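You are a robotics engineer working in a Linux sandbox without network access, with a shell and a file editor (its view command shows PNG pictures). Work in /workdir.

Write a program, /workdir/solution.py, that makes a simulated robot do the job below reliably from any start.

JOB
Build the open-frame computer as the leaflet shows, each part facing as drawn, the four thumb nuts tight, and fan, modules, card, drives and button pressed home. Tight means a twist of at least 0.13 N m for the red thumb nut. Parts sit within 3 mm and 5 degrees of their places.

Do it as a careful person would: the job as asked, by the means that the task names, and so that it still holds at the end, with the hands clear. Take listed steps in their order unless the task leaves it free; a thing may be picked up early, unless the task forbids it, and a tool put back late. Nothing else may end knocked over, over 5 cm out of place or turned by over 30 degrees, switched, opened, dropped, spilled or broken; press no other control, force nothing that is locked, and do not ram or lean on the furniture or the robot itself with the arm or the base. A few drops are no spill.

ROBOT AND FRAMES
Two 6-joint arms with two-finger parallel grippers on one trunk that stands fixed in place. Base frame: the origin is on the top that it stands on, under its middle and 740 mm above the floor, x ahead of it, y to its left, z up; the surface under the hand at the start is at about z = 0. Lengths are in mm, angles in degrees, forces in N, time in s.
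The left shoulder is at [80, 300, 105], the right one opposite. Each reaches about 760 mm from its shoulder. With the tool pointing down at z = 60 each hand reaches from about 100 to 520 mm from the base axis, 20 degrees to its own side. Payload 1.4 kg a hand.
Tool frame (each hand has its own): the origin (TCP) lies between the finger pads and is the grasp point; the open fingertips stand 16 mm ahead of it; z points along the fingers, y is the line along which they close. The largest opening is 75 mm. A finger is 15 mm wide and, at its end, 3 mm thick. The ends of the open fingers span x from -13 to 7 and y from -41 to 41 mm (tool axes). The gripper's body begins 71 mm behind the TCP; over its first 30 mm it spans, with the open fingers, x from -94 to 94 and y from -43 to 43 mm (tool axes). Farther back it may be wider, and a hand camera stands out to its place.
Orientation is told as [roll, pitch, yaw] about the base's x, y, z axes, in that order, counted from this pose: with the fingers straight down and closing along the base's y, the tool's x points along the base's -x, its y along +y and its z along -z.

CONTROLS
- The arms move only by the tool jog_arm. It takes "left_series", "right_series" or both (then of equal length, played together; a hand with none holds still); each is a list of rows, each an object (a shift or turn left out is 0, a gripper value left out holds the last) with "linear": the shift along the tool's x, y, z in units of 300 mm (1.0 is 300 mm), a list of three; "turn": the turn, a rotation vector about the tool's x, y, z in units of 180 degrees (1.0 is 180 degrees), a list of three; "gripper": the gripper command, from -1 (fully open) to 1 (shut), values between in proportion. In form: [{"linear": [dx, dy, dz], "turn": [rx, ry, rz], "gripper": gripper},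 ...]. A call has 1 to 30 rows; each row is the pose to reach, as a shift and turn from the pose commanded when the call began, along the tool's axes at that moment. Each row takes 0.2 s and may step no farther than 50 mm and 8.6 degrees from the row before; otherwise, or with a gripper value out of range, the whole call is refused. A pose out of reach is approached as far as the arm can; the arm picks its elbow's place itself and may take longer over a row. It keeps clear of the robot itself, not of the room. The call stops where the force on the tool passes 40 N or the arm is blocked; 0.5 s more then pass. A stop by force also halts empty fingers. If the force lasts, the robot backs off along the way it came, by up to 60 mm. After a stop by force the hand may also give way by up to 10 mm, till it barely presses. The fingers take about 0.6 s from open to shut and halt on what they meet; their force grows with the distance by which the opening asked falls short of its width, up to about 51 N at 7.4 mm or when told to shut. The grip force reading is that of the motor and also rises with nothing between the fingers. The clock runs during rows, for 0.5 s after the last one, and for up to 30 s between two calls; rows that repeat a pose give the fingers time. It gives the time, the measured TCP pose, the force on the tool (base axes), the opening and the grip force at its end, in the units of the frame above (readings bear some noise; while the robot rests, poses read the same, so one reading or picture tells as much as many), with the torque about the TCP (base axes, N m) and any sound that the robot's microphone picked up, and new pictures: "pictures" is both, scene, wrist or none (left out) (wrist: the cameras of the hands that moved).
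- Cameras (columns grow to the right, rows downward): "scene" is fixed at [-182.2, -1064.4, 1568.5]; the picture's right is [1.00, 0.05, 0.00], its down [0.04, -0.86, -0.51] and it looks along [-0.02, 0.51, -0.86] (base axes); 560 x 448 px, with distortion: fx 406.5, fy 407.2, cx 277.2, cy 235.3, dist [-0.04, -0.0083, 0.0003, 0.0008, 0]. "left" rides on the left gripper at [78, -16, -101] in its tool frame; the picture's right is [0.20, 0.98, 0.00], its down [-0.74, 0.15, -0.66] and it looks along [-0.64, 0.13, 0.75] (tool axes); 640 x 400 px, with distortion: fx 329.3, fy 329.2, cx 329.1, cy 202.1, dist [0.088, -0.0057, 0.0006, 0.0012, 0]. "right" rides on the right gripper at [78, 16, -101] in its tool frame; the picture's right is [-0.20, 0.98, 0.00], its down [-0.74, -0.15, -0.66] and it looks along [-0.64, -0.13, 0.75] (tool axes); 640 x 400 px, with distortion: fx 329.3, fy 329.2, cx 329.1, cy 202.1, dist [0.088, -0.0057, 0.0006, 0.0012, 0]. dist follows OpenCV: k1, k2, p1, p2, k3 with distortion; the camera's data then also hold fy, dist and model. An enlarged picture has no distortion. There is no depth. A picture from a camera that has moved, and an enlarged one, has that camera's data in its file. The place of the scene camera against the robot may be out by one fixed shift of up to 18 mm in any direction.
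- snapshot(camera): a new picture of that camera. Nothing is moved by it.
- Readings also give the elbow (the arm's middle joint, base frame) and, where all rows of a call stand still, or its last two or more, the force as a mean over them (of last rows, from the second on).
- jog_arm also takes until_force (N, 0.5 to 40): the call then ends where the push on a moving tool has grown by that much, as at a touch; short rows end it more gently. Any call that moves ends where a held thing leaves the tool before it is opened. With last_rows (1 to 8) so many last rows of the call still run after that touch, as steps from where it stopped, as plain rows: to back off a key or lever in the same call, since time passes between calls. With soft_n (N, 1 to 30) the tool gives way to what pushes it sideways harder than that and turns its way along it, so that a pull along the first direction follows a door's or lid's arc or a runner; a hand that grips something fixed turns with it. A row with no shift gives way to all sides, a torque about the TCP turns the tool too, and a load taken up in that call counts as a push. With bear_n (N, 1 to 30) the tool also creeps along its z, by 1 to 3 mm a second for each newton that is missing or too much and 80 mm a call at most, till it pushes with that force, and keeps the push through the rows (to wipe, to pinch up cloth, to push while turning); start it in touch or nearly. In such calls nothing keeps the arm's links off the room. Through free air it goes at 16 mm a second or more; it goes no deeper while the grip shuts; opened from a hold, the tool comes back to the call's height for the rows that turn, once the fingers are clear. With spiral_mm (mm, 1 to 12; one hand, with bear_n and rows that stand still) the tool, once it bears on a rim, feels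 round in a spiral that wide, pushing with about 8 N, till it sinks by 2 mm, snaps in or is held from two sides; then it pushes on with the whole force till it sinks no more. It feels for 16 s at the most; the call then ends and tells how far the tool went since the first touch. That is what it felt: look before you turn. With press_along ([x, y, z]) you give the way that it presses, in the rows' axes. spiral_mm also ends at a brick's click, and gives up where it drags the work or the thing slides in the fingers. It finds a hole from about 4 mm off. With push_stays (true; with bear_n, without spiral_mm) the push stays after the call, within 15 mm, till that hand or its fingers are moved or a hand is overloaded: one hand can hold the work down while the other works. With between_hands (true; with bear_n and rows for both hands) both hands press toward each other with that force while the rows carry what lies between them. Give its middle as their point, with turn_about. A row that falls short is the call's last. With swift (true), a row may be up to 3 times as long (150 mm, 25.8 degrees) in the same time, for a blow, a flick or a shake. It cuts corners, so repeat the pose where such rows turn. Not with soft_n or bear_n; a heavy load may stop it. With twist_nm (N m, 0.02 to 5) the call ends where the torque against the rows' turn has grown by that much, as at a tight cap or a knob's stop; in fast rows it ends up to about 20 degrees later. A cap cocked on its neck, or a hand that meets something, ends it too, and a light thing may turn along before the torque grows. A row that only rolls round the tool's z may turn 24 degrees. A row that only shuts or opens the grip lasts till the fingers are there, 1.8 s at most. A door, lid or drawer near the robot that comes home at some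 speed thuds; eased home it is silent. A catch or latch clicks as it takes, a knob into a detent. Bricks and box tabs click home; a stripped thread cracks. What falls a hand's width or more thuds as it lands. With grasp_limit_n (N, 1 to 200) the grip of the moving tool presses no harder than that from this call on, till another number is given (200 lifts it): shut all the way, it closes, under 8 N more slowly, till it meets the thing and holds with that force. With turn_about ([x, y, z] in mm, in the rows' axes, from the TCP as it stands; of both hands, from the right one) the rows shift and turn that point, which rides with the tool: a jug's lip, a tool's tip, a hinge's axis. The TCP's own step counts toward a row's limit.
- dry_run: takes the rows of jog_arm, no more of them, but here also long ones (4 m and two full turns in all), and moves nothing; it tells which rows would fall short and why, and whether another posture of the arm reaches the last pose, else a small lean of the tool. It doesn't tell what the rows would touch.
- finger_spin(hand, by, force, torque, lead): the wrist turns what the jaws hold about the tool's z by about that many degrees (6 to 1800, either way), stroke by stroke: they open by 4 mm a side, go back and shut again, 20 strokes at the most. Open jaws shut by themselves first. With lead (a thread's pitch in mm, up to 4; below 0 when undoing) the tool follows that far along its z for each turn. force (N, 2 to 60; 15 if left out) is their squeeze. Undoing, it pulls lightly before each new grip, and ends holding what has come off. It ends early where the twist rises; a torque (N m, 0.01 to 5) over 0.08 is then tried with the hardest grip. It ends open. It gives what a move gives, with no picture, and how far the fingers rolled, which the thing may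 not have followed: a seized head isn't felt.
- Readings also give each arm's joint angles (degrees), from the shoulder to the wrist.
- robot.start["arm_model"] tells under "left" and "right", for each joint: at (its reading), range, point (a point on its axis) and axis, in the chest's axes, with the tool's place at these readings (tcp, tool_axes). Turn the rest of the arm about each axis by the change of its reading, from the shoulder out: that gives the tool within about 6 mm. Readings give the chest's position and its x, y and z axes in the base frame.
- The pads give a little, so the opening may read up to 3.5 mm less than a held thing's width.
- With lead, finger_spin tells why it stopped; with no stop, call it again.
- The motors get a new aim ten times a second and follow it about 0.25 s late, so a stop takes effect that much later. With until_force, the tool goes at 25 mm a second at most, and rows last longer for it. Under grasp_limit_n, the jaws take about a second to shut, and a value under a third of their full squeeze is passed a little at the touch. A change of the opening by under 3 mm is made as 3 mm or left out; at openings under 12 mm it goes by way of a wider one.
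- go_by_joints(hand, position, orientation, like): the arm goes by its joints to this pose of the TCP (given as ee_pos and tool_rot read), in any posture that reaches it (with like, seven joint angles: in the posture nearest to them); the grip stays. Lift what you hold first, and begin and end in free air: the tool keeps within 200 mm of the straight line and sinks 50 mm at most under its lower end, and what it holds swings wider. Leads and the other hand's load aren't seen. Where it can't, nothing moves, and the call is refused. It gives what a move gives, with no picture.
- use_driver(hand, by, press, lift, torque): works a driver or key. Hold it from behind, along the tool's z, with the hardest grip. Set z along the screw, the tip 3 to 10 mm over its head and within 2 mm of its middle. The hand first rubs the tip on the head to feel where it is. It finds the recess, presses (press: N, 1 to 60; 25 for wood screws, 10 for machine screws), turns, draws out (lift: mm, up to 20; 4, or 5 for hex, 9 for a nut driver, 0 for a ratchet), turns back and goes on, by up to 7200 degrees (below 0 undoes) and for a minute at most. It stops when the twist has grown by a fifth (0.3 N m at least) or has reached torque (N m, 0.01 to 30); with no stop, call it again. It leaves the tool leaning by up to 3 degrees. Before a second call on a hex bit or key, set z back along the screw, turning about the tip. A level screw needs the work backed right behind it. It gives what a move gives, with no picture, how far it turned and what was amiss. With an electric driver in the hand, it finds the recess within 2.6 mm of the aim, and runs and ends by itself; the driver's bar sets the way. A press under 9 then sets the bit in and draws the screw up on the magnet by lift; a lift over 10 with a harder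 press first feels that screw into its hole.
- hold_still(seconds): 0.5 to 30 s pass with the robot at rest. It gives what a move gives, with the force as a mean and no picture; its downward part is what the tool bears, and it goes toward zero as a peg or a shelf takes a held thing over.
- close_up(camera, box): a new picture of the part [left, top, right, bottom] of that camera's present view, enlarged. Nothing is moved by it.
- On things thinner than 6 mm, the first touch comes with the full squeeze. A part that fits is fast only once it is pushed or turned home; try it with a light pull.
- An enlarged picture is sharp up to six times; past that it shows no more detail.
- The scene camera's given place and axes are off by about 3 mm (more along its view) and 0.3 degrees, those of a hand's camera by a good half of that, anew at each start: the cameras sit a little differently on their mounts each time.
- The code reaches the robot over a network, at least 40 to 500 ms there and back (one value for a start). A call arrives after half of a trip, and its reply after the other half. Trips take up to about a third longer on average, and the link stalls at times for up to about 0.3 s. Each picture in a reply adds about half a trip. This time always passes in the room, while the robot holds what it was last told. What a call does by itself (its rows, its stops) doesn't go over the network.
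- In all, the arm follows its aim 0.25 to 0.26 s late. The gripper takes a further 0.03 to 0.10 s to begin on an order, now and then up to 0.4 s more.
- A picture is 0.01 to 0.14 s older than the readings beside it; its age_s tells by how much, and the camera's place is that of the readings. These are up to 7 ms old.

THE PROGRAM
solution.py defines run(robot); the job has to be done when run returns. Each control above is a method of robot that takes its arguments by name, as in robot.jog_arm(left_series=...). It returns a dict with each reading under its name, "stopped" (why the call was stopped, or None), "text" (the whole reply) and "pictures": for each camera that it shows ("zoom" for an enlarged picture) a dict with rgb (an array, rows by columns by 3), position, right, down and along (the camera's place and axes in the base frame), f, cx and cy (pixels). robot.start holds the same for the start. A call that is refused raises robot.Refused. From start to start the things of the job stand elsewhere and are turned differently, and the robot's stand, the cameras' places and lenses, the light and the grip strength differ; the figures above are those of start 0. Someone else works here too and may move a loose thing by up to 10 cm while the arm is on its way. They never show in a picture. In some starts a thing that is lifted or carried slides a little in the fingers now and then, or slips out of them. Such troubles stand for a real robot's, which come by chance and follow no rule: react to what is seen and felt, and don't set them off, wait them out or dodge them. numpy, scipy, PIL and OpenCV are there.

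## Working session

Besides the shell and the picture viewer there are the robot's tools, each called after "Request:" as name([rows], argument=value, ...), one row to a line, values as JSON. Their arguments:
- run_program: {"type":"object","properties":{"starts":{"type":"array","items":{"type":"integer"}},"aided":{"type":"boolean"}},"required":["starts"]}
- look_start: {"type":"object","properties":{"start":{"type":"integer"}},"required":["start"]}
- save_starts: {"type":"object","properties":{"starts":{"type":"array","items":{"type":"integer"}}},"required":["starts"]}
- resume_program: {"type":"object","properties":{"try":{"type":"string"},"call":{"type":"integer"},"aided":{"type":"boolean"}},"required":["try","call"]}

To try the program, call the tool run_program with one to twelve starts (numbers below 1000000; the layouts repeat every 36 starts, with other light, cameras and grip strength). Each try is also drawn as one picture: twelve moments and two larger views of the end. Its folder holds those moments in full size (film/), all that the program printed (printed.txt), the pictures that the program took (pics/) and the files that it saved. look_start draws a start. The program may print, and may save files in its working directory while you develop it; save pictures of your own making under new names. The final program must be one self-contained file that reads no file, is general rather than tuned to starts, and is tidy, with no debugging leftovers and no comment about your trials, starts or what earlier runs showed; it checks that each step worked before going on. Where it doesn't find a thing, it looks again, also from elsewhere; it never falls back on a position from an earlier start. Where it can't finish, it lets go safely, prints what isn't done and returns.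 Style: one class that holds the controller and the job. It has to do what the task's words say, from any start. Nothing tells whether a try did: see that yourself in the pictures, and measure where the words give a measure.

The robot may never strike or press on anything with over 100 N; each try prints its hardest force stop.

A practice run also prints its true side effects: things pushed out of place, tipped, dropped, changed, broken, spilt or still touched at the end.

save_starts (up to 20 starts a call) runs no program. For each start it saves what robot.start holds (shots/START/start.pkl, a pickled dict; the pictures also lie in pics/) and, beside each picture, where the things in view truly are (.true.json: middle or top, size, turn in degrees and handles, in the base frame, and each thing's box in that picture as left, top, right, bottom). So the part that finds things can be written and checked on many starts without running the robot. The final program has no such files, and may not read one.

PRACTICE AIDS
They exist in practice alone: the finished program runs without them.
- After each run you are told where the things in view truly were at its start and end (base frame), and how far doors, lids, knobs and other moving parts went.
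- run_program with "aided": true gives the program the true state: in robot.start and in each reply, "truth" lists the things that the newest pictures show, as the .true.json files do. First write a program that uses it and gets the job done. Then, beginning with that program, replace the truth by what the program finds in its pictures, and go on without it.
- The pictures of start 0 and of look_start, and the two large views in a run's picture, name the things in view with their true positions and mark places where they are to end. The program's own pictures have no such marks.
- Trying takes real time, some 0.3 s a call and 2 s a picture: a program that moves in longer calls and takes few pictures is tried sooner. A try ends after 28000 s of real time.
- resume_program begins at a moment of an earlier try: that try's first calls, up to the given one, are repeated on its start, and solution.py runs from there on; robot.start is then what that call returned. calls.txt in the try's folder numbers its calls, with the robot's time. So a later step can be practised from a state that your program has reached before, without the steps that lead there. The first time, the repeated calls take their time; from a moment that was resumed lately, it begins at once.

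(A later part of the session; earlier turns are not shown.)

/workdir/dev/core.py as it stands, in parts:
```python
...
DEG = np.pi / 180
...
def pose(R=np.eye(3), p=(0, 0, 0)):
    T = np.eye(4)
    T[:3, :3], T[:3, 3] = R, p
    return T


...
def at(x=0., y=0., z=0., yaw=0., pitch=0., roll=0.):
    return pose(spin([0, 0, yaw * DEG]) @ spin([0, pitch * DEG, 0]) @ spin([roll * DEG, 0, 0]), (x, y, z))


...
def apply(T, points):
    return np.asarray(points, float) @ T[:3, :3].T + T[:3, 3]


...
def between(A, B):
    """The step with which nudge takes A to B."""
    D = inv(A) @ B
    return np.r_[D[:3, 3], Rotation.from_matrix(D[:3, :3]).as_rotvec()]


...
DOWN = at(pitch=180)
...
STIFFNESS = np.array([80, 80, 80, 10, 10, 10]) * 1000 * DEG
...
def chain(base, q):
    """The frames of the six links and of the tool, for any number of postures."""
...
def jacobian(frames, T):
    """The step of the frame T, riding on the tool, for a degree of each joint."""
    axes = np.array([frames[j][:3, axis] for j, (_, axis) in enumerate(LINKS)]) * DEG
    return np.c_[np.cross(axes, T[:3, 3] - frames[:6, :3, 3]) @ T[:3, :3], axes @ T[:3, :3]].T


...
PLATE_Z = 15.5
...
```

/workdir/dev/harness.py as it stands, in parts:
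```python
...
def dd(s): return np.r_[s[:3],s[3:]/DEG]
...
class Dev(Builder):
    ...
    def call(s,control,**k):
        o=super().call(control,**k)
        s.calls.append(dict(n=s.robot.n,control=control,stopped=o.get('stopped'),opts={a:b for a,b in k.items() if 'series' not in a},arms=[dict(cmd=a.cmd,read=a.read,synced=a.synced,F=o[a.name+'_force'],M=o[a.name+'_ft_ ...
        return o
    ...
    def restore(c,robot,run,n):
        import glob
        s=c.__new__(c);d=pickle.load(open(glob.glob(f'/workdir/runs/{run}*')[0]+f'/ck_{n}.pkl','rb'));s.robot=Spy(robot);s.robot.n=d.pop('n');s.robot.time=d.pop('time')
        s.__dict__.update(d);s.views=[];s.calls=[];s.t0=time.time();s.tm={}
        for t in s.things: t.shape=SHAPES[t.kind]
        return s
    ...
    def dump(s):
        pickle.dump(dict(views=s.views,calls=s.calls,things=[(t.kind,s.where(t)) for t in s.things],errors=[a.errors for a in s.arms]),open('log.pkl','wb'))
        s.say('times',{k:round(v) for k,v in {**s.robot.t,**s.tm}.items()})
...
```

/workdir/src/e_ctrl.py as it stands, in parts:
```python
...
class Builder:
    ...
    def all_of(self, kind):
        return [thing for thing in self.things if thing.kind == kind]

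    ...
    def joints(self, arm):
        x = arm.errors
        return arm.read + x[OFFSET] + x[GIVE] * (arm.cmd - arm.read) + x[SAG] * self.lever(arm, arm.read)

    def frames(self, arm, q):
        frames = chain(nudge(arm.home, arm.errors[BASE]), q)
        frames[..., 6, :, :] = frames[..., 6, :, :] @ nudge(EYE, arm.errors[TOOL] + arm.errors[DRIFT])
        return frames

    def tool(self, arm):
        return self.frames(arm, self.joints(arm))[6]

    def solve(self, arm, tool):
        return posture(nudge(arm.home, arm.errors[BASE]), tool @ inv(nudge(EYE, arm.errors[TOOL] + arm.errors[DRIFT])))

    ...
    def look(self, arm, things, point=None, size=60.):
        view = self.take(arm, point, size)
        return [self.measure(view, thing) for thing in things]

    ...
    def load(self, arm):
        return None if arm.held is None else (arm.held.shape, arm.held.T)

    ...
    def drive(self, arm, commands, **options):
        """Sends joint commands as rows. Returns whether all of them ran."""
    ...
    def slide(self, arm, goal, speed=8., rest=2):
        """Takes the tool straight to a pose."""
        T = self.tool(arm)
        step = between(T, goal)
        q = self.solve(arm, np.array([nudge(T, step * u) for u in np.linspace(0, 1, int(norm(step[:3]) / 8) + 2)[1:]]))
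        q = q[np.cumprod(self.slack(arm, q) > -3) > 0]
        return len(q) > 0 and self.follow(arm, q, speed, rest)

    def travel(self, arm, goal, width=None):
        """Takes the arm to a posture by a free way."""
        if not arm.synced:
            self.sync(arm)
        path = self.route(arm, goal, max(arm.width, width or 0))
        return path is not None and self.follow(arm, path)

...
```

Request:
run_program(starts=[21,2,5,16], aided=true)

```text
start 21: the program ran to its end; ended at 162 s after 80 calls; force stops 0; side effects: none; picture: runs/011_start21/film.png
truly, at the start (base frame, mm): open frame middle [304.0, 52.0, 23.0], turned -88.0 degrees; green motherboard middle [305.0, 353.0, 36.0], turned -89.0 degrees; white spacer middle [496.0, -165.0, 8.0], turned 57.0 degrees; white spacer middle [415.0, -162.0, 8.0], turned 138.0 degrees; red thumb nut middle [393.0, -204.0, 10.0], turned -73.0 degrees; red thumb nut middle [389.0, -319.0, 10.0], turned -37.0 degrees; heat sink fan middle [272.0, 607.0, 8.0], turned 88.0 degrees; ram module middle [529.0, 335.0, 21.0], turned -121.0 degrees; ram module middle [562.0, 315.0, 21.0], turned -121.0 degrees; graphics card middle [280.0, -466.0, 42.0], turned -117.0 degrees; solid-state drive middle [409.0, 527.0, 54.0], turned -111.0 degrees; solid-state drive middle [423.0, 565.0, 54.0], turned -111.0 degrees; start button middle [483.0, -120.0, 12.0], turned 91.0 degrees; module stand middle [546.0, 325.0, 5.0], turned -121.0 degrees; card stand middle [283.0, -469.0, 8.0], turned -117.0 degrees; drive stand middle [416.0, 546.0, 11.0], turned -111.0 degrees
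truly, at the end (base frame, mm): open frame middle [304.0, 52.0, 23.0], turned -88.0 degrees; green motherboard middle [305.0, 353.0, 36.0], turned -89.0 degrees; heat sink fan middle [272.0, 607.0, 8.0], turned 88.0 degrees; ram module middle [529.0, 335.0, 21.0], turned -121.0 degrees; ram module middle [562.0, 315.0, 21.0], turned -121.0 degrees; graphics card middle [280.0, -466.0, 42.0], turned -117.0 degrees; card stand middle [283.0, -469.0, 8.0], turned -117.0 degrees; drive stand middle [416.0, 546.0, 11.0], turned -111.0 degrees; module stand middle [546.0, 325.0, 5.0], turned -121.0 degrees
24 [303.44  51.8   15.22 -88.2   -0.05   0.08] ['board', 'button', 'card', 'card_stand', 'chip', 'chip_stand', 'drive', 'drive', 'drive_stand', 'fan', 'frame', 'leaflet', 'module', 'module', 'module_stand', 'nut', 'nut', 'nut', 'nut', 'sink', 'spacer', 'spacer', 'spacer', 'spacer']
[80 162s 64r] CHECKPOINT survey
[80 162s 64r] times {'go_by_joints': 1, 'close_up': 1, 'jog_arm': 30, 'snapshot': 17, 'route': 1, 'fit': 11}

start 2: the program ran to its end; ended at 178 s after 80 calls; force stops 0; side effects: none; picture: runs/011_start2/film.png
truly, at the start (base frame, mm): open frame middle [312.0, -70.0, 23.0], turned -89.0 degrees; green motherboard middle [269.0, 232.0, 36.0], turned -96.0 degrees; white spacer middle [360.0, -368.0, 8.0], turned -134.0 degrees; white spacer middle [382.0, -470.0, 8.0], turned -137.0 degrees; cpu chip middle [332.0, -303.0, 16.0], turned -78.0 degrees; red thumb nut middle [402.0, -298.0, 10.0], turned -14.0 degrees; red thumb nut middle [272.0, -469.0, 10.0], turned 168.0 degrees; heat sink fan middle [195.0, 391.0, 8.0], turned 96.0 degrees; ram module middle [413.0, 217.0, 21.0], turned -83.0 degrees; ram module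 middle [450.0, 222.0, 21.0], turned -83.0 degrees; graphics card middle [350.0, -573.0, 42.0], turned -101.0 degrees; solid-state drive middle [333.0, 426.0, 54.0], turned -103.0 degrees; solid-state drive middle [341.0, 465.0, 54.0], turned -103.0 degrees; module stand middle [431.0, 220.0, 5.0], turned -83.0 degrees; card stand middle [352.0, -575.0, 8.0], turned -101.0 degrees; drive stand middle [337.0, 446.0, 11.0], turned -103.0 degrees
truly, at the end (base frame, mm): open frame middle [312.0, -70.0, 23.0], turned -89.0 degrees; green motherboard middle [269.0, 232.0, 36.0], turned -96.0 degrees; white spacer middle [382.0, -470.0, 8.0], turned -137.0 degrees; cpu chip middle [332.0, -303.0, 16.0], turned -78.0 degrees; heat sink middle [549.0, -357.0, 18.0], turned -180.0 degrees; red thumb nut middle [272.0, -469.0, 10.0], turned 168.0 degrees; heat sink fan middle [195.0, 391.0, 8.0], turned 96.0 degrees; ram module middle [413.0, 217.0, 21.0], turned -83.0 degrees; ram module middle [450.0, 222.0, 21.0], turned -83.0 degrees; graphics card middle [350.0, -573.0, 42.0], turned -101.0 degrees; solid-state drive middle [333.0, 426.0, 54.0], turned -103.0 degrees; solid-state drive middle [341.0, 465.0, 54.0], turned -103.0 degrees; drive stand middle [337.0, 446.0, 11.0], turned -103.0 degrees; card stand middle [352.0, -575.0, 8.0], turned -101.0 degrees; chip stand middle [332.0, -303.0, 7.0], turned -78.0 degrees; module stand middle [431.0, 220.0, 5.0], turned -83.0 degrees
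24 [312.77 -69.76  14.61 -89.84  -0.15  -0.02] ['board', 'button', 'card', 'card_stand', 'chip', 'chip_stand', 'drive', 'drive', 'drive_stand', 'fan', 'frame', 'leaflet', 'module', 'module', 'module_stand', 'nut', 'nut', 'nut', 'nut', 'sink', 'spacer', 'spacer', 'spacer', 'spacer']
[80 178s 74r] CHECKPOINT survey
[80 178s 74r] times {'go_by_joints': 1, 'close_up': 1, 'jog_arm': 32, 'snapshot': 18, 'route': 1, 'fit': 19}

start 5: the program ran to its end; ended at 194 s after 80 calls; force stops 0; side effects: none; picture: runs/011_start5/film.png
truly, at the start (base frame, mm): open frame middle [333.0, -254.0, 23.0], turned -101.0 degrees; green motherboard middle [317.0, 60.0, 36.0], turned -89.0 degrees; white spacer middle [152.0, -536.0, 8.0], turned 118.0 degrees; cpu chip middle [413.0, -510.0, 16.0], turned -79.0 degrees; heat sink middle [241.0, -526.0, 18.0], turned -69.0 degrees; red thumb nut middle [340.0, -614.0, 10.0], turned 7.0 degrees; red thumb nut middle [435.0, -616.0, 10.0], turned 17.0 degrees; red thumb nut middle [266.0, -642.0, 10.0], turned -66.0 degrees; heat sink fan middle [149.0, 183.0, 8.0], turned -13.0 degrees; ram module middle [435.0, 45.0, 21.0], turned -90.0 degrees; ram module middle [473.0, 45.0, 21.0], turned -90.0 degrees; graphics card middle [376.0, -772.0, 42.0], turned -107.0 degrees; solid-state drive middle [376.0, 224.0, 54.0], turned -90.0 degrees; solid-state drive middle [376.0, 264.0, 54.0], turned -90.0 degrees; start button middle [102.0, -640.0, 12.0], turned -147.0 degrees; drive stand middle [376.0, 244.0, 11.0], turned -90.0 degrees
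truly, at the end (base frame, mm): open frame middle [333.0, -254.0, 23.0], turned -101.0 degrees; green motherboard middle [317.0, 60.0, 36.0], turned -89.0 degrees; white spacer middle [481.0, -503.0, 8.0], turned 6.0 degrees; white spacer middle [152.0, -536.0, 8.0], turned 118.0 degrees; cpu chip middle [413.0, -510.0, 16.0], turned -79.0 degrees; heat sink middle [241.0, -526.0, 18.0], turned -69.0 degrees; red thumb nut middle [340.0, -614.0, 10.0], turned 7.0 degrees; red thumb nut middle [435.0, -616.0, 10.0], turned 17.0 degrees; red thumb nut middle [266.0, -642.0, 10.0], turned -66.0 degrees; heat sink fan middle [149.0, 183.0, 8.0], turned -13.0 degrees; ram module middle [435.0, 45.0, 21.0], turned -90.0 degrees; ram module middle [473.0, 45.0, 21.0], turned -90.0 degrees; graphics card middle [376.0, -772.0, 42.0], turned -107.0 degrees; solid-state drive middle [376.0, 224.0, 54.0], turned -90.0 degrees; solid-state drive middle [376.0, 264.0, 54.0], turned -90.0 degrees; start button middle [102.0, -640.0, 12.0], turned -147.0 degrees
24 [ 332.77 -253.72   15.29 -101.05   -0.03    0.11] ['board', 'button', 'card', 'card_stand', 'chip', 'chip_stand', 'drive', 'drive', 'drive_stand', 'fan', 'frame', 'leaflet', 'module', 'module', 'module_stand', 'nut', 'nut', 'nut', 'nut', 'sink', 'spacer', 'spacer', 'spacer', 'spacer']
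[80 193s 70r] CHECKPOINT survey
[80 193s 70r] times {'go_by_joints': 0, 'close_up': 1, 'jog_arm': 33, 'snapshot': 19, 'route': 1, 'fit': 13}

start 16: the program ran to its end; ended at 166 s after 80 calls; force stops 0; side effects: none; picture: runs/011_start16/film.png
truly, at the start (base frame, mm): open frame middle [259.0, 224.0, 23.0], turned 91.0 degrees; green motherboard middle [303.0, 545.0, 36.0], turned -90.0 degrees; cpu chip middle [280.0, -9.0, 16.0], turned -67.0 degrees; heat sink middle [454.0, -25.0, 18.0], turned -90.0 degrees; red thumb nut middle [407.0, 322.0, 10.0], turned -62.0 degrees; heat sink fan middle [156.0, 491.0, 8.0], turned -37.0 degrees; ram module middle [431.0, 478.0, 21.0], turned -85.0 degrees; ram module middle [469.0, 481.0, 21.0], turned -85.0 degrees; graphics card middle [350.0, -245.0, 42.0], turned -59.0 degrees; solid-state drive middle [313.0, 732.0, 54.0], turned -93.0 degrees; solid-state drive middle [315.0, 772.0, 54.0], turned -93.0 degrees; start button middle [226.0, -79.0, 12.0], turned -68.0 degrees; card stand middle [353.0, -245.0, 8.0], turned -59.0 degrees; module stand middle [450.0, 480.0, 5.0], turned -85.0 degrees; computer leaflet middle [630.0, 245.0, 133.0], turned -89.0 degrees; chip stand middle [280.0, -9.0, 7.0], turned -67.0 degrees
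truly, at the end (base frame, mm): open frame middle [259.0, 224.0, 23.0], turned 91.0 degrees; green motherboard middle [303.0, 545.0, 36.0], turned -90.0 degrees; cpu chip middle [280.0, -9.0, 16.0], turned -67.0 degrees; heat sink middle [454.0, -25.0, 18.0], turned -90.0 degrees; heat sink fan middle [156.0, 491.0, 8.0], turned -37.0 degrees; ram module middle [431.0, 478.0, 21.0], turned -85.0 degrees; ram module middle [469.0, 481.0, 21.0], turned -85.0 degrees; graphics card middle [350.0, -245.0, 42.0], turned -59.0 degrees; solid-state drive middle [313.0, 732.0, 54.0], turned -93.0 degrees; solid-state drive middle [315.0, 772.0, 54.0], turned -93.0 degrees; start button middle [226.0, -79.0, 12.0], turned -68.0 degrees; module stand middle [450.0, 480.0, 5.0], turned -85.0 degrees; card stand middle [353.0, -245.0, 8.0], turned -59.0 degrees; drive stand middle [314.0, 752.0, 11.0], turned -93.0 degrees
24 [258.68 223.68  15.58  90.82  -0.11   0.1 ] ['board', 'button', 'card', 'card_stand', 'chip', 'chip_stand', 'drive', 'drive', 'drive_stand', 'fan', 'frame', 'leaflet', 'module', 'module', 'module_stand', 'nut', 'nut', 'nut', 'nut', 'sink', 'spacer', 'spacer', 'spacer', 'spacer']
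[80 166s 67r] CHECKPOINT survey
[80 166s 67r] times {'go_by_joints': 1, 'close_up': 1, 'jog_arm': 30, 'snapshot': 18, 'route': 1, 'fit': 13}
```

```bash
cd /workdir; python - <<'E'
import sys;sys.path.insert(0,'/workdir/dev')
from harness import *
import glob
A=[];B=[]
for d in glob.glob('runs/011*'):
    D=pickle.load(open(d+'/log.pkl','rb'))
    for c in D['calls']:
        for a,side in zip(c['arms'],(1,-1)):
            if not a['moved']: continue
            fr=chain(at(60,300*side,105),a['read']);J=jacobian(fr,pose(p=fr[6][:3,3]))/DEG
            A.append(a['cmd']-a['read']);B.append(J.T@np.r_[a['F'],np.array(a['M'])*1000]/1000)
A=np.array(A);B=np.array(B)
for j in range(6):
    k=np.polyfit(A[:,j]*DEG,B[:,j],1);print(j,k,np.std(B[:,j]-np.polyval(k,A[:,j]*DEG)),np.std(B[:,j]),np.percentile(A[:,j],[5,25,50,75,95]))
E
```

```text
0 [-27.7   -0.01] 0.18182900532388652 0.2779551993535047 [-0.6  -0.38 -0.08  0.42  0.63]
1 [12.36  0.08] 0.30462492620584 0.3421921329256984 [-1.21 -0.75  0.31  0.58  0.81]
2 [-54.95  -0.02] 0.3310144287191871 0.9371788063360758 [-1.31 -1.05  0.3   0.75  0.99]
3 [-5.94  0.04] 0.5874529130477875 0.5922180181792404 [-0.98 -0.75 -0.45  0.65  0.87]
4 [ 0.5 -0. ] 0.16987448100391891 0.169959273908545 [-0.86 -0.53  0.06  0.59  0.88]
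5 [-3.21  0.  ] 0.09483539415097762 0.10519821156803119 [-1.02 -0.71 -0.07  0.71  1.04]
```

```bash
cd /workdir; cat > solution.py <<'E'
import sys; sys.path.insert(0,'/workdir/dev')
from harness import *
def run(robot):
    b=Dev.restore(robot,'011_start21',80);b.cheat=True
    try:
        a=b.arms[1];fr=b.all_of('frame')[0]
        for (x,y,yaw,lean) in((300,-30,30,0),(250,-50,110,0),(330,60,50,-20)):
            T=at(x,y,PLATE_Z,yaw,lean)@DOWN@at(z=-16)
            b.travel(a,b.solve(a,at(z=30)@T));b.look(a,[fr]);b.slide(a,at(z=1)@T)
            c0=a.cmd.copy();frs=b.frames(a,b.joints(a));J=jacobian(frs,pose(p=apply(frs[6],(0,0,16))))
            for F in(3,6,10,15,20,25,30,20,10,0):
                d=J.T@np.r_[0,0,-F,0,0,0]/DEG/STIFFNESS
                ok=b.drive(a,[c0+d]*4);r=b.reply
                fr2=chain(a.home,a.read);Jr=jacobian(fr2,pose(p=fr2[6][:3,3]))/DEG
                print(F,a.cmd-a.read,r['right_force'],r['right_ft_torque'],Jr.T@np.r_[r['right_force'],np.array(r['right_ft_torque'])*1000]/1000,dd(between(T,b.tool(a))))
                if not ok: break
            b.slide(a,at(z=30)@T)
        T=at(300,-30,PLATE_Z,30)@DOWN@at(z=-16)
        b.travel(a,b.solve(a,at(z=30)@T));b.look(a,[fr]);b.slide(a,at(z=1)@T)
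        for F in(10,25):
            r=b.call('jog_arm',right_series=[{}]*8,bear_n=F);print(r['time'],r['right_force'],r['right_ft_torque'],dd(between(T,b.tool(a))))
            r=b.call('jog_arm',right_series=[{}]*3);print(r['time'],r['right_force'],r['right_ft_torque'],dd(between(T,b.tool(a))))
        b.slide(a,at(z=30)@T);print(a.cmd-a.read)
    finally: b.dump()
E
```

```text
(no output)
```

Request:
resume_program(try="011_start21", call=80, aided=true)

```text
start 21: the program ran to its end; ended at 245 s after 50 calls; force stops 0; side effects: oc frame is still touched; picture: runs/012_start21/film.png
truly, at the start (base frame, mm): open frame middle [304.0, 52.0, 23.0], turned -88.0 degrees; green motherboard middle [305.0, 353.0, 36.0], turned -89.0 degrees; white spacer middle [496.0, -165.0, 8.0], turned 57.0 degrees; white spacer middle [415.0, -162.0, 8.0], turned 138.0 degrees; red thumb nut middle [393.0, -204.0, 10.0], turned -73.0 degrees; red thumb nut middle [389.0, -319.0, 10.0], turned -37.0 degrees; heat sink fan middle [272.0, 607.0, 8.0], turned 88.0 degrees; ram module middle [529.0, 335.0, 21.0], turned -121.0 degrees; ram module middle [562.0, 315.0, 21.0], turned -121.0 degrees; graphics card middle [280.0, -466.0, 42.0], turned -117.0 degrees; solid-state drive middle [409.0, 527.0, 54.0], turned -111.0 degrees; solid-state drive middle [423.0, 565.0, 54.0], turned -111.0 degrees; start button middle [483.0, -120.0, 12.0], turned 91.0 degrees; module stand middle [546.0, 325.0, 5.0], turned -121.0 degrees; card stand middle [283.0, -469.0, 8.0], turned -117.0 degrees; drive stand middle [416.0, 546.0, 11.0], turned -111.0 degrees
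truly, at the end (base frame, mm): open frame middle [304.0, 52.0, 23.0], turned -88.0 degrees; green motherboard middle [305.0, 353.0, 36.0], turned -89.0 degrees; white spacer middle [496.0, -165.0, 8.0], turned 57.0 degrees; white spacer middle [415.0, -162.0, 8.0], turned 138.0 degrees; heat sink middle [179.0, -282.0, 18.0], turned 96.0 degrees; heat sink fan middle [272.0, 607.0, 8.0], turned 88.0 degrees; ram module middle [529.0, 335.0, 21.0], turned -121.0 degrees; ram module middle [562.0, 315.0, 21.0], turned -121.0 degrees; graphics card middle [280.0, -466.0, 42.0], turned -117.0 degrees; solid-state drive middle [409.0, 527.0, 54.0], turned -111.0 degrees; start button middle [483.0, -120.0, 12.0], turned 91.0 degrees; drive stand middle [416.0, 546.0, 11.0], turned -111.0 degrees; computer leaflet middle [632.0, 10.0, 133.0], turned -90.0 degrees; module stand middle [546.0, 325.0, 5.0], turned -121.0 degrees; card stand middle [283.0, -469.0, 8.0], turned -117.0 degrees
-8.28   1.05  -0.84   0.11] [  3.71   5.43 -13.12   0.24   1.7   -0.3 ]
20 [-0.23  5.91  4.52 -6.92  3.5  -0.97] [-2.7, -0.1, 29.2] [-0.03, 0.06, -0.05] [ 0.62 -8.36 -5.91  1.04 -0.55  0.13] [  3.48   5.6  -12.94   0.04   1.43  -0.29]
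10 [-0.19  4.52  3.44 -5.17  1.59 -0.9 ] [-2.1, 0.6, 22.9] [0.02, 0.15, -0.04] [ 0.61 -6.64 -4.93  0.59 -0.28  0.08] [  1.64   3.69 -16.83   0.61   0.67  -0.28]
0 [-0.19  2.59  2.01 -3.46 -0.21 -0.95] [-2.6, -1.2, 12.3] [0.08, 0.08, -0.05] [ 0.4  -3.51 -2.08  0.75 -0.04  0.16] [  1.66   3.72 -16.68   0.52   0.65  -0.18]
3 [ 0.34  2.04  1.59 -0.27  0.87  0.93] [1.2, 1.1, 8.4] [-0.1, -0.01, 0.0] [-0.15 -3.64 -2.9  -0.74 -0.1  -0.02] [-0.55  0.29 -3.14 -0.07  0.01 -0.43]
6 [0.3  2.97 2.07 0.62 0.86 0.96] [1.2, 0.6, 11.1] [-0.13, 0.03, 0.04] [-0.24 -4.72 -3.54 -0.74 -0.12 -0.07] [-0.77  0.87 -3.19 -0.12 -0.14 -0.54]
10 [0.32 4.32 2.48 2.04 0.8  0.95] [2.6, -0.2, 15.7] [-0.12, 0.06, 0.09] [-0.91 -6.69 -4.95 -1.02 -0.33 -0.17] [-1.03  1.24 -3.17 -0.24 -0.47 -0.54]
15 [0.24 5.69 3.55 3.22 0.84 0.84] [1.9, -0.9, 19.4] [-0.1, 0.08, 0.12] [-0.81 -8.21 -5.75 -0.96 -0.25 -0.18] [-1.22  2.3  -3.08 -0.26 -0.49 -0.54]
20 [0.28 7.23 4.02 4.56 0.76 0.91] [0.8, -1.2, 23.0] [-0.14, 0.02, 0.04] [-0.56 -9.64 -6.5  -0.89 -0.22 -0.1 ] [ 1.3   2.2  -2.17 -0.35 -0.23 -0.61]
25 [0.22 8.27 4.9  5.86 0.82 0.88] [1.8, 1.2, 27.1] [-0.11, 0.07, 0.04] [ -0.31 -11.53  -8.38  -1.63  -0.06  -0.03] [ 3.18  2.88  0.84 -0.32  0.17 -0.69]
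30 [0.23 9.63 5.74 7.21 0.68 0.94] [1.5, -0.6, 30.5] [-0.1, 0.0, 0.05] [ -0.65 -12.87  -8.88  -1.41  -0.22  -0.1 ] [ 3.88  3.38  1.79 -0.51  0.24 -0.78]
20 [0.23 7.31 3.94 4.85 0.82 0.87] [-0.3, -3.3, 22.9] [-0.08, 0.01, 0.04] [-0.7  -9.51 -5.86 -0.41 -0.25 -0.11] [ 0.21  2.67 -2.3  -0.33 -0.56 -0.63]
10 [0.29 4.46 2.21 2.37 0.87 0.84] [-0.2, -2.7, 12.9] [-0.03, -0.03, 0.04] [-0.59 -5.38 -3.17 -0.13 -0.23 -0.11] [-1.24  1.41 -3.01 -0.19 -0.7  -0.44]
0 [ 0.3   1.64  0.2  -0.19  0.97  0.85] [-0.9, -1.7, 3.4] [-0.03, -0.06, 0.02] [-0.09 -1.35 -0.47  0.26 -0.09 -0.06] [-0.63  0.23 -3.23  0.01 -0.54 -0.36]
238.5 [3.1, 2.2, 12.3] [-0.09, 0.12, 0.04] [-0.33  1.51  0.04  0.03 -0.34 -0.27]
239.6 [2.3, 1.7, 11.9] [-0.09, 0.14, 0.02] [-0.33  1.51  0.04  0.03 -0.34 -0.27]
241.8 [2.4, 1.7, 22.2] [-0.39, 0.27, 0.05] [-0.61  1.82  1.39 -0.28 -1.05 -0.18]
243.0 [2.3, 0.8, 22.8] [-0.35, 0.23, 0.07] [-0.62  1.81  1.49 -0.28 -1.05 -0.18]
[-0.38 -1.32 -7.53  8.81 -0.77 -0.75]
[130 245s 26r] times {'jog_arm': 22, 'snapshot': 2, 'route': 0, 'fit': 1}
```

```bash
cd /workdir; cat runs/012_start21/printed.txt | cut -c1-220
```

```text
3 [ 0.51  1.52  1.37 -1.08 -1.26  0.82] [2.5, 1.0, 8.6] [-0.03, 0.09, 0.08] [-0.38 -3.08 -2.5  -0.25 -0.02 -0.08] [-1.51  0.21 -0.96 -0.31 -0.21 -0.13]
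6 [ 0.47  2.2   1.76 -1.75 -1.41  0.77] [1.9, -0.8, 10.9] [-0.01, 0.09, 0.07] [-0.65 -3.77 -2.49  0.22 -0.1  -0.13] [-1.27  0.39 -0.81 -0.23 -0.2  -0.13]
10 [ 0.46  3.19  2.23 -2.63 -1.73  0.73] [1.5, 1.8, 12.8] [-0.05, 0.15, 0.06] [ 0.07 -4.47 -3.33 -0.05  0.28 -0.01] [-0.83  0.72 -1.   -0.3  -0.2  -0.13]
15 [ 0.4   4.32  2.92 -3.76 -2.04  0.64] [2.2, 1.6, 19.4] [-0.06, 0.15, 0.07] [-0.17 -6.78 -4.84  0.08  0.26 -0.04] [-0.51  1.23 -0.98 -0.25 -0.19 -0.14]
20 [ 0.52  5.33  3.64 -4.96 -2.52  0.73] [2.3, 1.5, 23.7] [-0.15, 0.16, 0.04] [-0.25 -8.2  -5.67  0.3   0.24 -0.01] [-0.29  0.64 -0.39 -0.36  0.04 -0.1 ]
25 [ 0.38  6.42  4.31 -6.13 -2.86  0.65] [1.3, -0.2, 26.2] [-0.09, 0.18, 0.05] [-0.36 -8.95 -5.64  0.82  0.26 -0.07] [ 0.62  1.88 -0.07 -0.32  0.16 -0.24]
30 [ 0.35  7.26  4.8  -7.27 -3.24  0.59] [1.2, 1.6, 30.8] [-0.11, 0.24, -0.02] [  0.02 -10.54  -6.86   0.79   0.57   0.07] [ 2.35  1.88  2.47 -0.2   0.7  -0.22]
20 [ 0.43  5.55  3.19 -4.64 -2.48  0.73] [2.6, 1.1, 24.0] [-0.1, 0.18, 0.06] [-0.41 -8.3  -5.74  0.3   0.21 -0.05] [ 0.63  1.13  0.11 -0.35 -0.09 -0.25]
10 [ 0.37  3.36  1.95 -2.33 -1.66  0.65] [2.1, -0.6, 14.9] [-0.1, 0.16, 0.08] [-0.65 -5.06 -3.34  0.37 -0.06 -0.13] [-0.7   1.32 -0.78 -0.28 -0.43 -0.17]
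0 [ 0.45  1.17  0.56 -0.06 -0.92  0.79] [2.3, 1.5, 4.6] [0.0, 0.08, 0.03] [-0.26 -1.73 -1.74 -0.46  0.01 -0.01] [-1.37  0.17 -1.24 -0.24 -0.56 -0.16]
3 [-0.21  2.77  2.93 -4.48  0.29 -0.98] [-0.8, 2.3, 16.8] [0.02, 0.12, -0.03] [ 0.59 -4.98 -4.21 -0.01 -0.16  0.01] [  1.5    3.9  -16.67   0.15   0.94  -0.19]
6 [-0.24  3.54  3.15 -4.77  0.84 -1.03] [-2.1, 1.1, 19.1] [0.02, 0.17, -0.07] [ 0.67 -5.54 -4.19  0.44 -0.1   0.12] [  1.26   4.01 -16.83   0.36   0.8   -0.19]
10 [-0.28  4.39  3.62 -5.36  1.6  -0.99] [-1.9, 1.6, 22.8] [-0.02, 0.17, -0.05] [ 0.73 -6.62 -5.15  0.41 -0.23  0.07] [  1.15   4.07 -16.9    0.49   0.79  -0.31]
15 [-0.22  5.37  4.18 -6.15  2.57 -0.95] [-1.8, 0.6, 26.3] [0.02, 0.15, -0.04] [ 0.53 -7.63 -5.71  0.64 -0.44  0.07] [  2.03   4.03 -16.5    0.54   0.91  -0.29]
20 [-0.28  6.03  4.49 -6.87  3.49 -1.02] [-0.4, 0.8, 29.2] [0.0, 0.17, -0.05] [ 0.2  -8.45 -6.5   0.59 -0.7   0.02] [  3.04   5.73 -13.44   0.15   1.33  -0.3 ]
25 [-0.24  6.82  5.29 -7.84  4.47 -1.  ] [-1.6, -0.4, 33.4] [0.04, 0.14, -0.04] [ 0.3  -9.62 -6.92  1.05 -0.76  0.08] [  3.67   5.53 -13.02   0.08   1.56  -0.29]
30 [-0.28  7.77  6.   -8.67  5.52 -1.07] [-2.1, 0.7, 38.8] [-0.03, 0.11, -0.07] [  0.59 -11.19  -8.28   1.05  -0.84   0.11] [  3.71   5.43 -13.12   0.24   1.7   -0.3 ]
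20 [-0.23  5.91  4.52 -6.92  3.5  -0.97] [-2.7, -0.1, 29.2] [-0.03, 0.06, -0.05] [ 0.62 -8.36 -5.91  1.04 -0.55  0.13] [  3.48   5.6  -12.94   0.04   1.43  -0.29]
10 [-0.19  4.52  3.44 -5.17  1.59 -0.9 ] [-2.1, 0.6, 22.9] [0.02, 0.15, -0.04] [ 0.61 -6.64 -4.93  0.59 -0.28  0.08] [  1.64   3.69 -16.83   0.61   0.67  -0.28]
0 [-0.19  2.59  2.01 -3.46 -0.21 -0.95] [-2.6, -1.2, 12.3] [0.08, 0.08, -0.05] [ 0.4  -3.51 -2.08  0.75 -0.04  0.16] [  1.66   3.72 -16.68   0.52   0.65  -0.18]
3 [ 0.34  2.04  1.59 -0.27  0.87  0.93] [1.2, 1.1, 8.4] [-0.1, -0.01, 0.0] [-0.15 -3.64 -2.9  -0.74 -0.1  -0.02] [-0.55  0.29 -3.14 -0.07  0.01 -0.43]
6 [0.3  2.97 2.07 0.62 0.86 0.96] [1.2, 0.6, 11.1] [-0.13, 0.03, 0.04] [-0.24 -4.72 -3.54 -0.74 -0.12 -0.07] [-0.77  0.87 -3.19 -0.12 -0.14 -0.54]
10 [0.32 4.32 2.48 2.04 0.8  0.95] [2.6, -0.2, 15.7] [-0.12, 0.06, 0.09] [-0.91 -6.69 -4.95 -1.02 -0.33 -0.17] [-1.03  1.24 -3.17 -0.24 -0.47 -0.54]
15 [0.24 5.69 3.55 3.22 0.84 0.84] [1.9, -0.9, 19.4] [-0.1, 0.08, 0.12] [-0.81 -8.21 -5.75 -0.96 -0.25 -0.18] [-1.22  2.3  -3.08 -0.26 -0.49 -0.54]
20 [0.28 7.23 4.02 4.56 0.76 0.91] [0.8, -1.2, 23.0] [-0.14, 0.02, 0.04] [-0.56 -9.64 -6.5  -0.89 -0.22 -0.1 ] [ 1.3   2.2  -2.17 -0.35 -0.23 -0.61]
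25 [0.22 8.27 4.9  5.86 0.82 0.88] [1.8, 1.2, 27.1] [-0.11, 0.07, 0.04] [ -0.31 -11.53  -8.38  -1.63  -0.06  -0.03] [ 3.18  2.88  0.84 -0.32  0.17 -0.69]
30 [0.23 9.63 5.74 7.21 0.68 0.94] [1.5, -0.6, 30.5] [-0.1, 0.0, 0.05] [ -0.65 -12.87  -8.88  -1.41  -0.22  -0.1 ] [ 3.88  3.38  1.79 -0.51  0.24 -0.78]
20 [0.23 7.31 3.94 4.85 0.82 0.87] [-0.3, -3.3, 22.9] [-0.08, 0.01, 0.04] [-0.7  -9.51 -5.86 -0.41 -0.25 -0.11] [ 0.21  2.67 -2.3  -0.33 -0.56 -0.63]
10 [0.29 4.46 2.21 2.37 0.87 0.84] [-0.2, -2.7, 12.9] [-0.03, -0.03, 0.04] [-0.59 -5.38 -3.17 -0.13 -0.23 -0.11] [-1.24  1.41 -3.01 -0.19 -0.7  -0.44]
0 [ 0.3   1.64  0.2  -0.19  0.97  0.85] [-0.9, -1.7, 3.4] [-0.03, -0.06, 0.02] [-0.09 -1.35 -0.47  0.26 -0.09 -0.06] [-0.63  0.23 -3.23  0.01 -0.54 -0.36]
238.5 [3.1, 2.2, 12.3] [-0.09, 0.12, 0.04] [-0.33  1.51  0.04  0.03 -0.34 -0.27]
239.6 [2.3, 1.7, 11.9] [-0.09, 0.14, 0.02] [-0.33  1.51  0.04  0.03 -0.34 -0.27]
241.8 [2.4, 1.7, 22.2] [-0.39, 0.27, 0.05] [-0.61  1.82  1.39 -0.28 -1.05 -0.18]
243.0 [2.3, 0.8, 22.8] [-0.35, 0.23, 0.07] [-0.62  1.81  1.49 -0.28 -1.05 -0.18]
[-0.38 -1.32 -7.53  8.81 -0.77 -0.75]
[130 245s 26r] times {'jog_arm': 22, 'snapshot': 2, 'route': 0, 'fit': 1}
```

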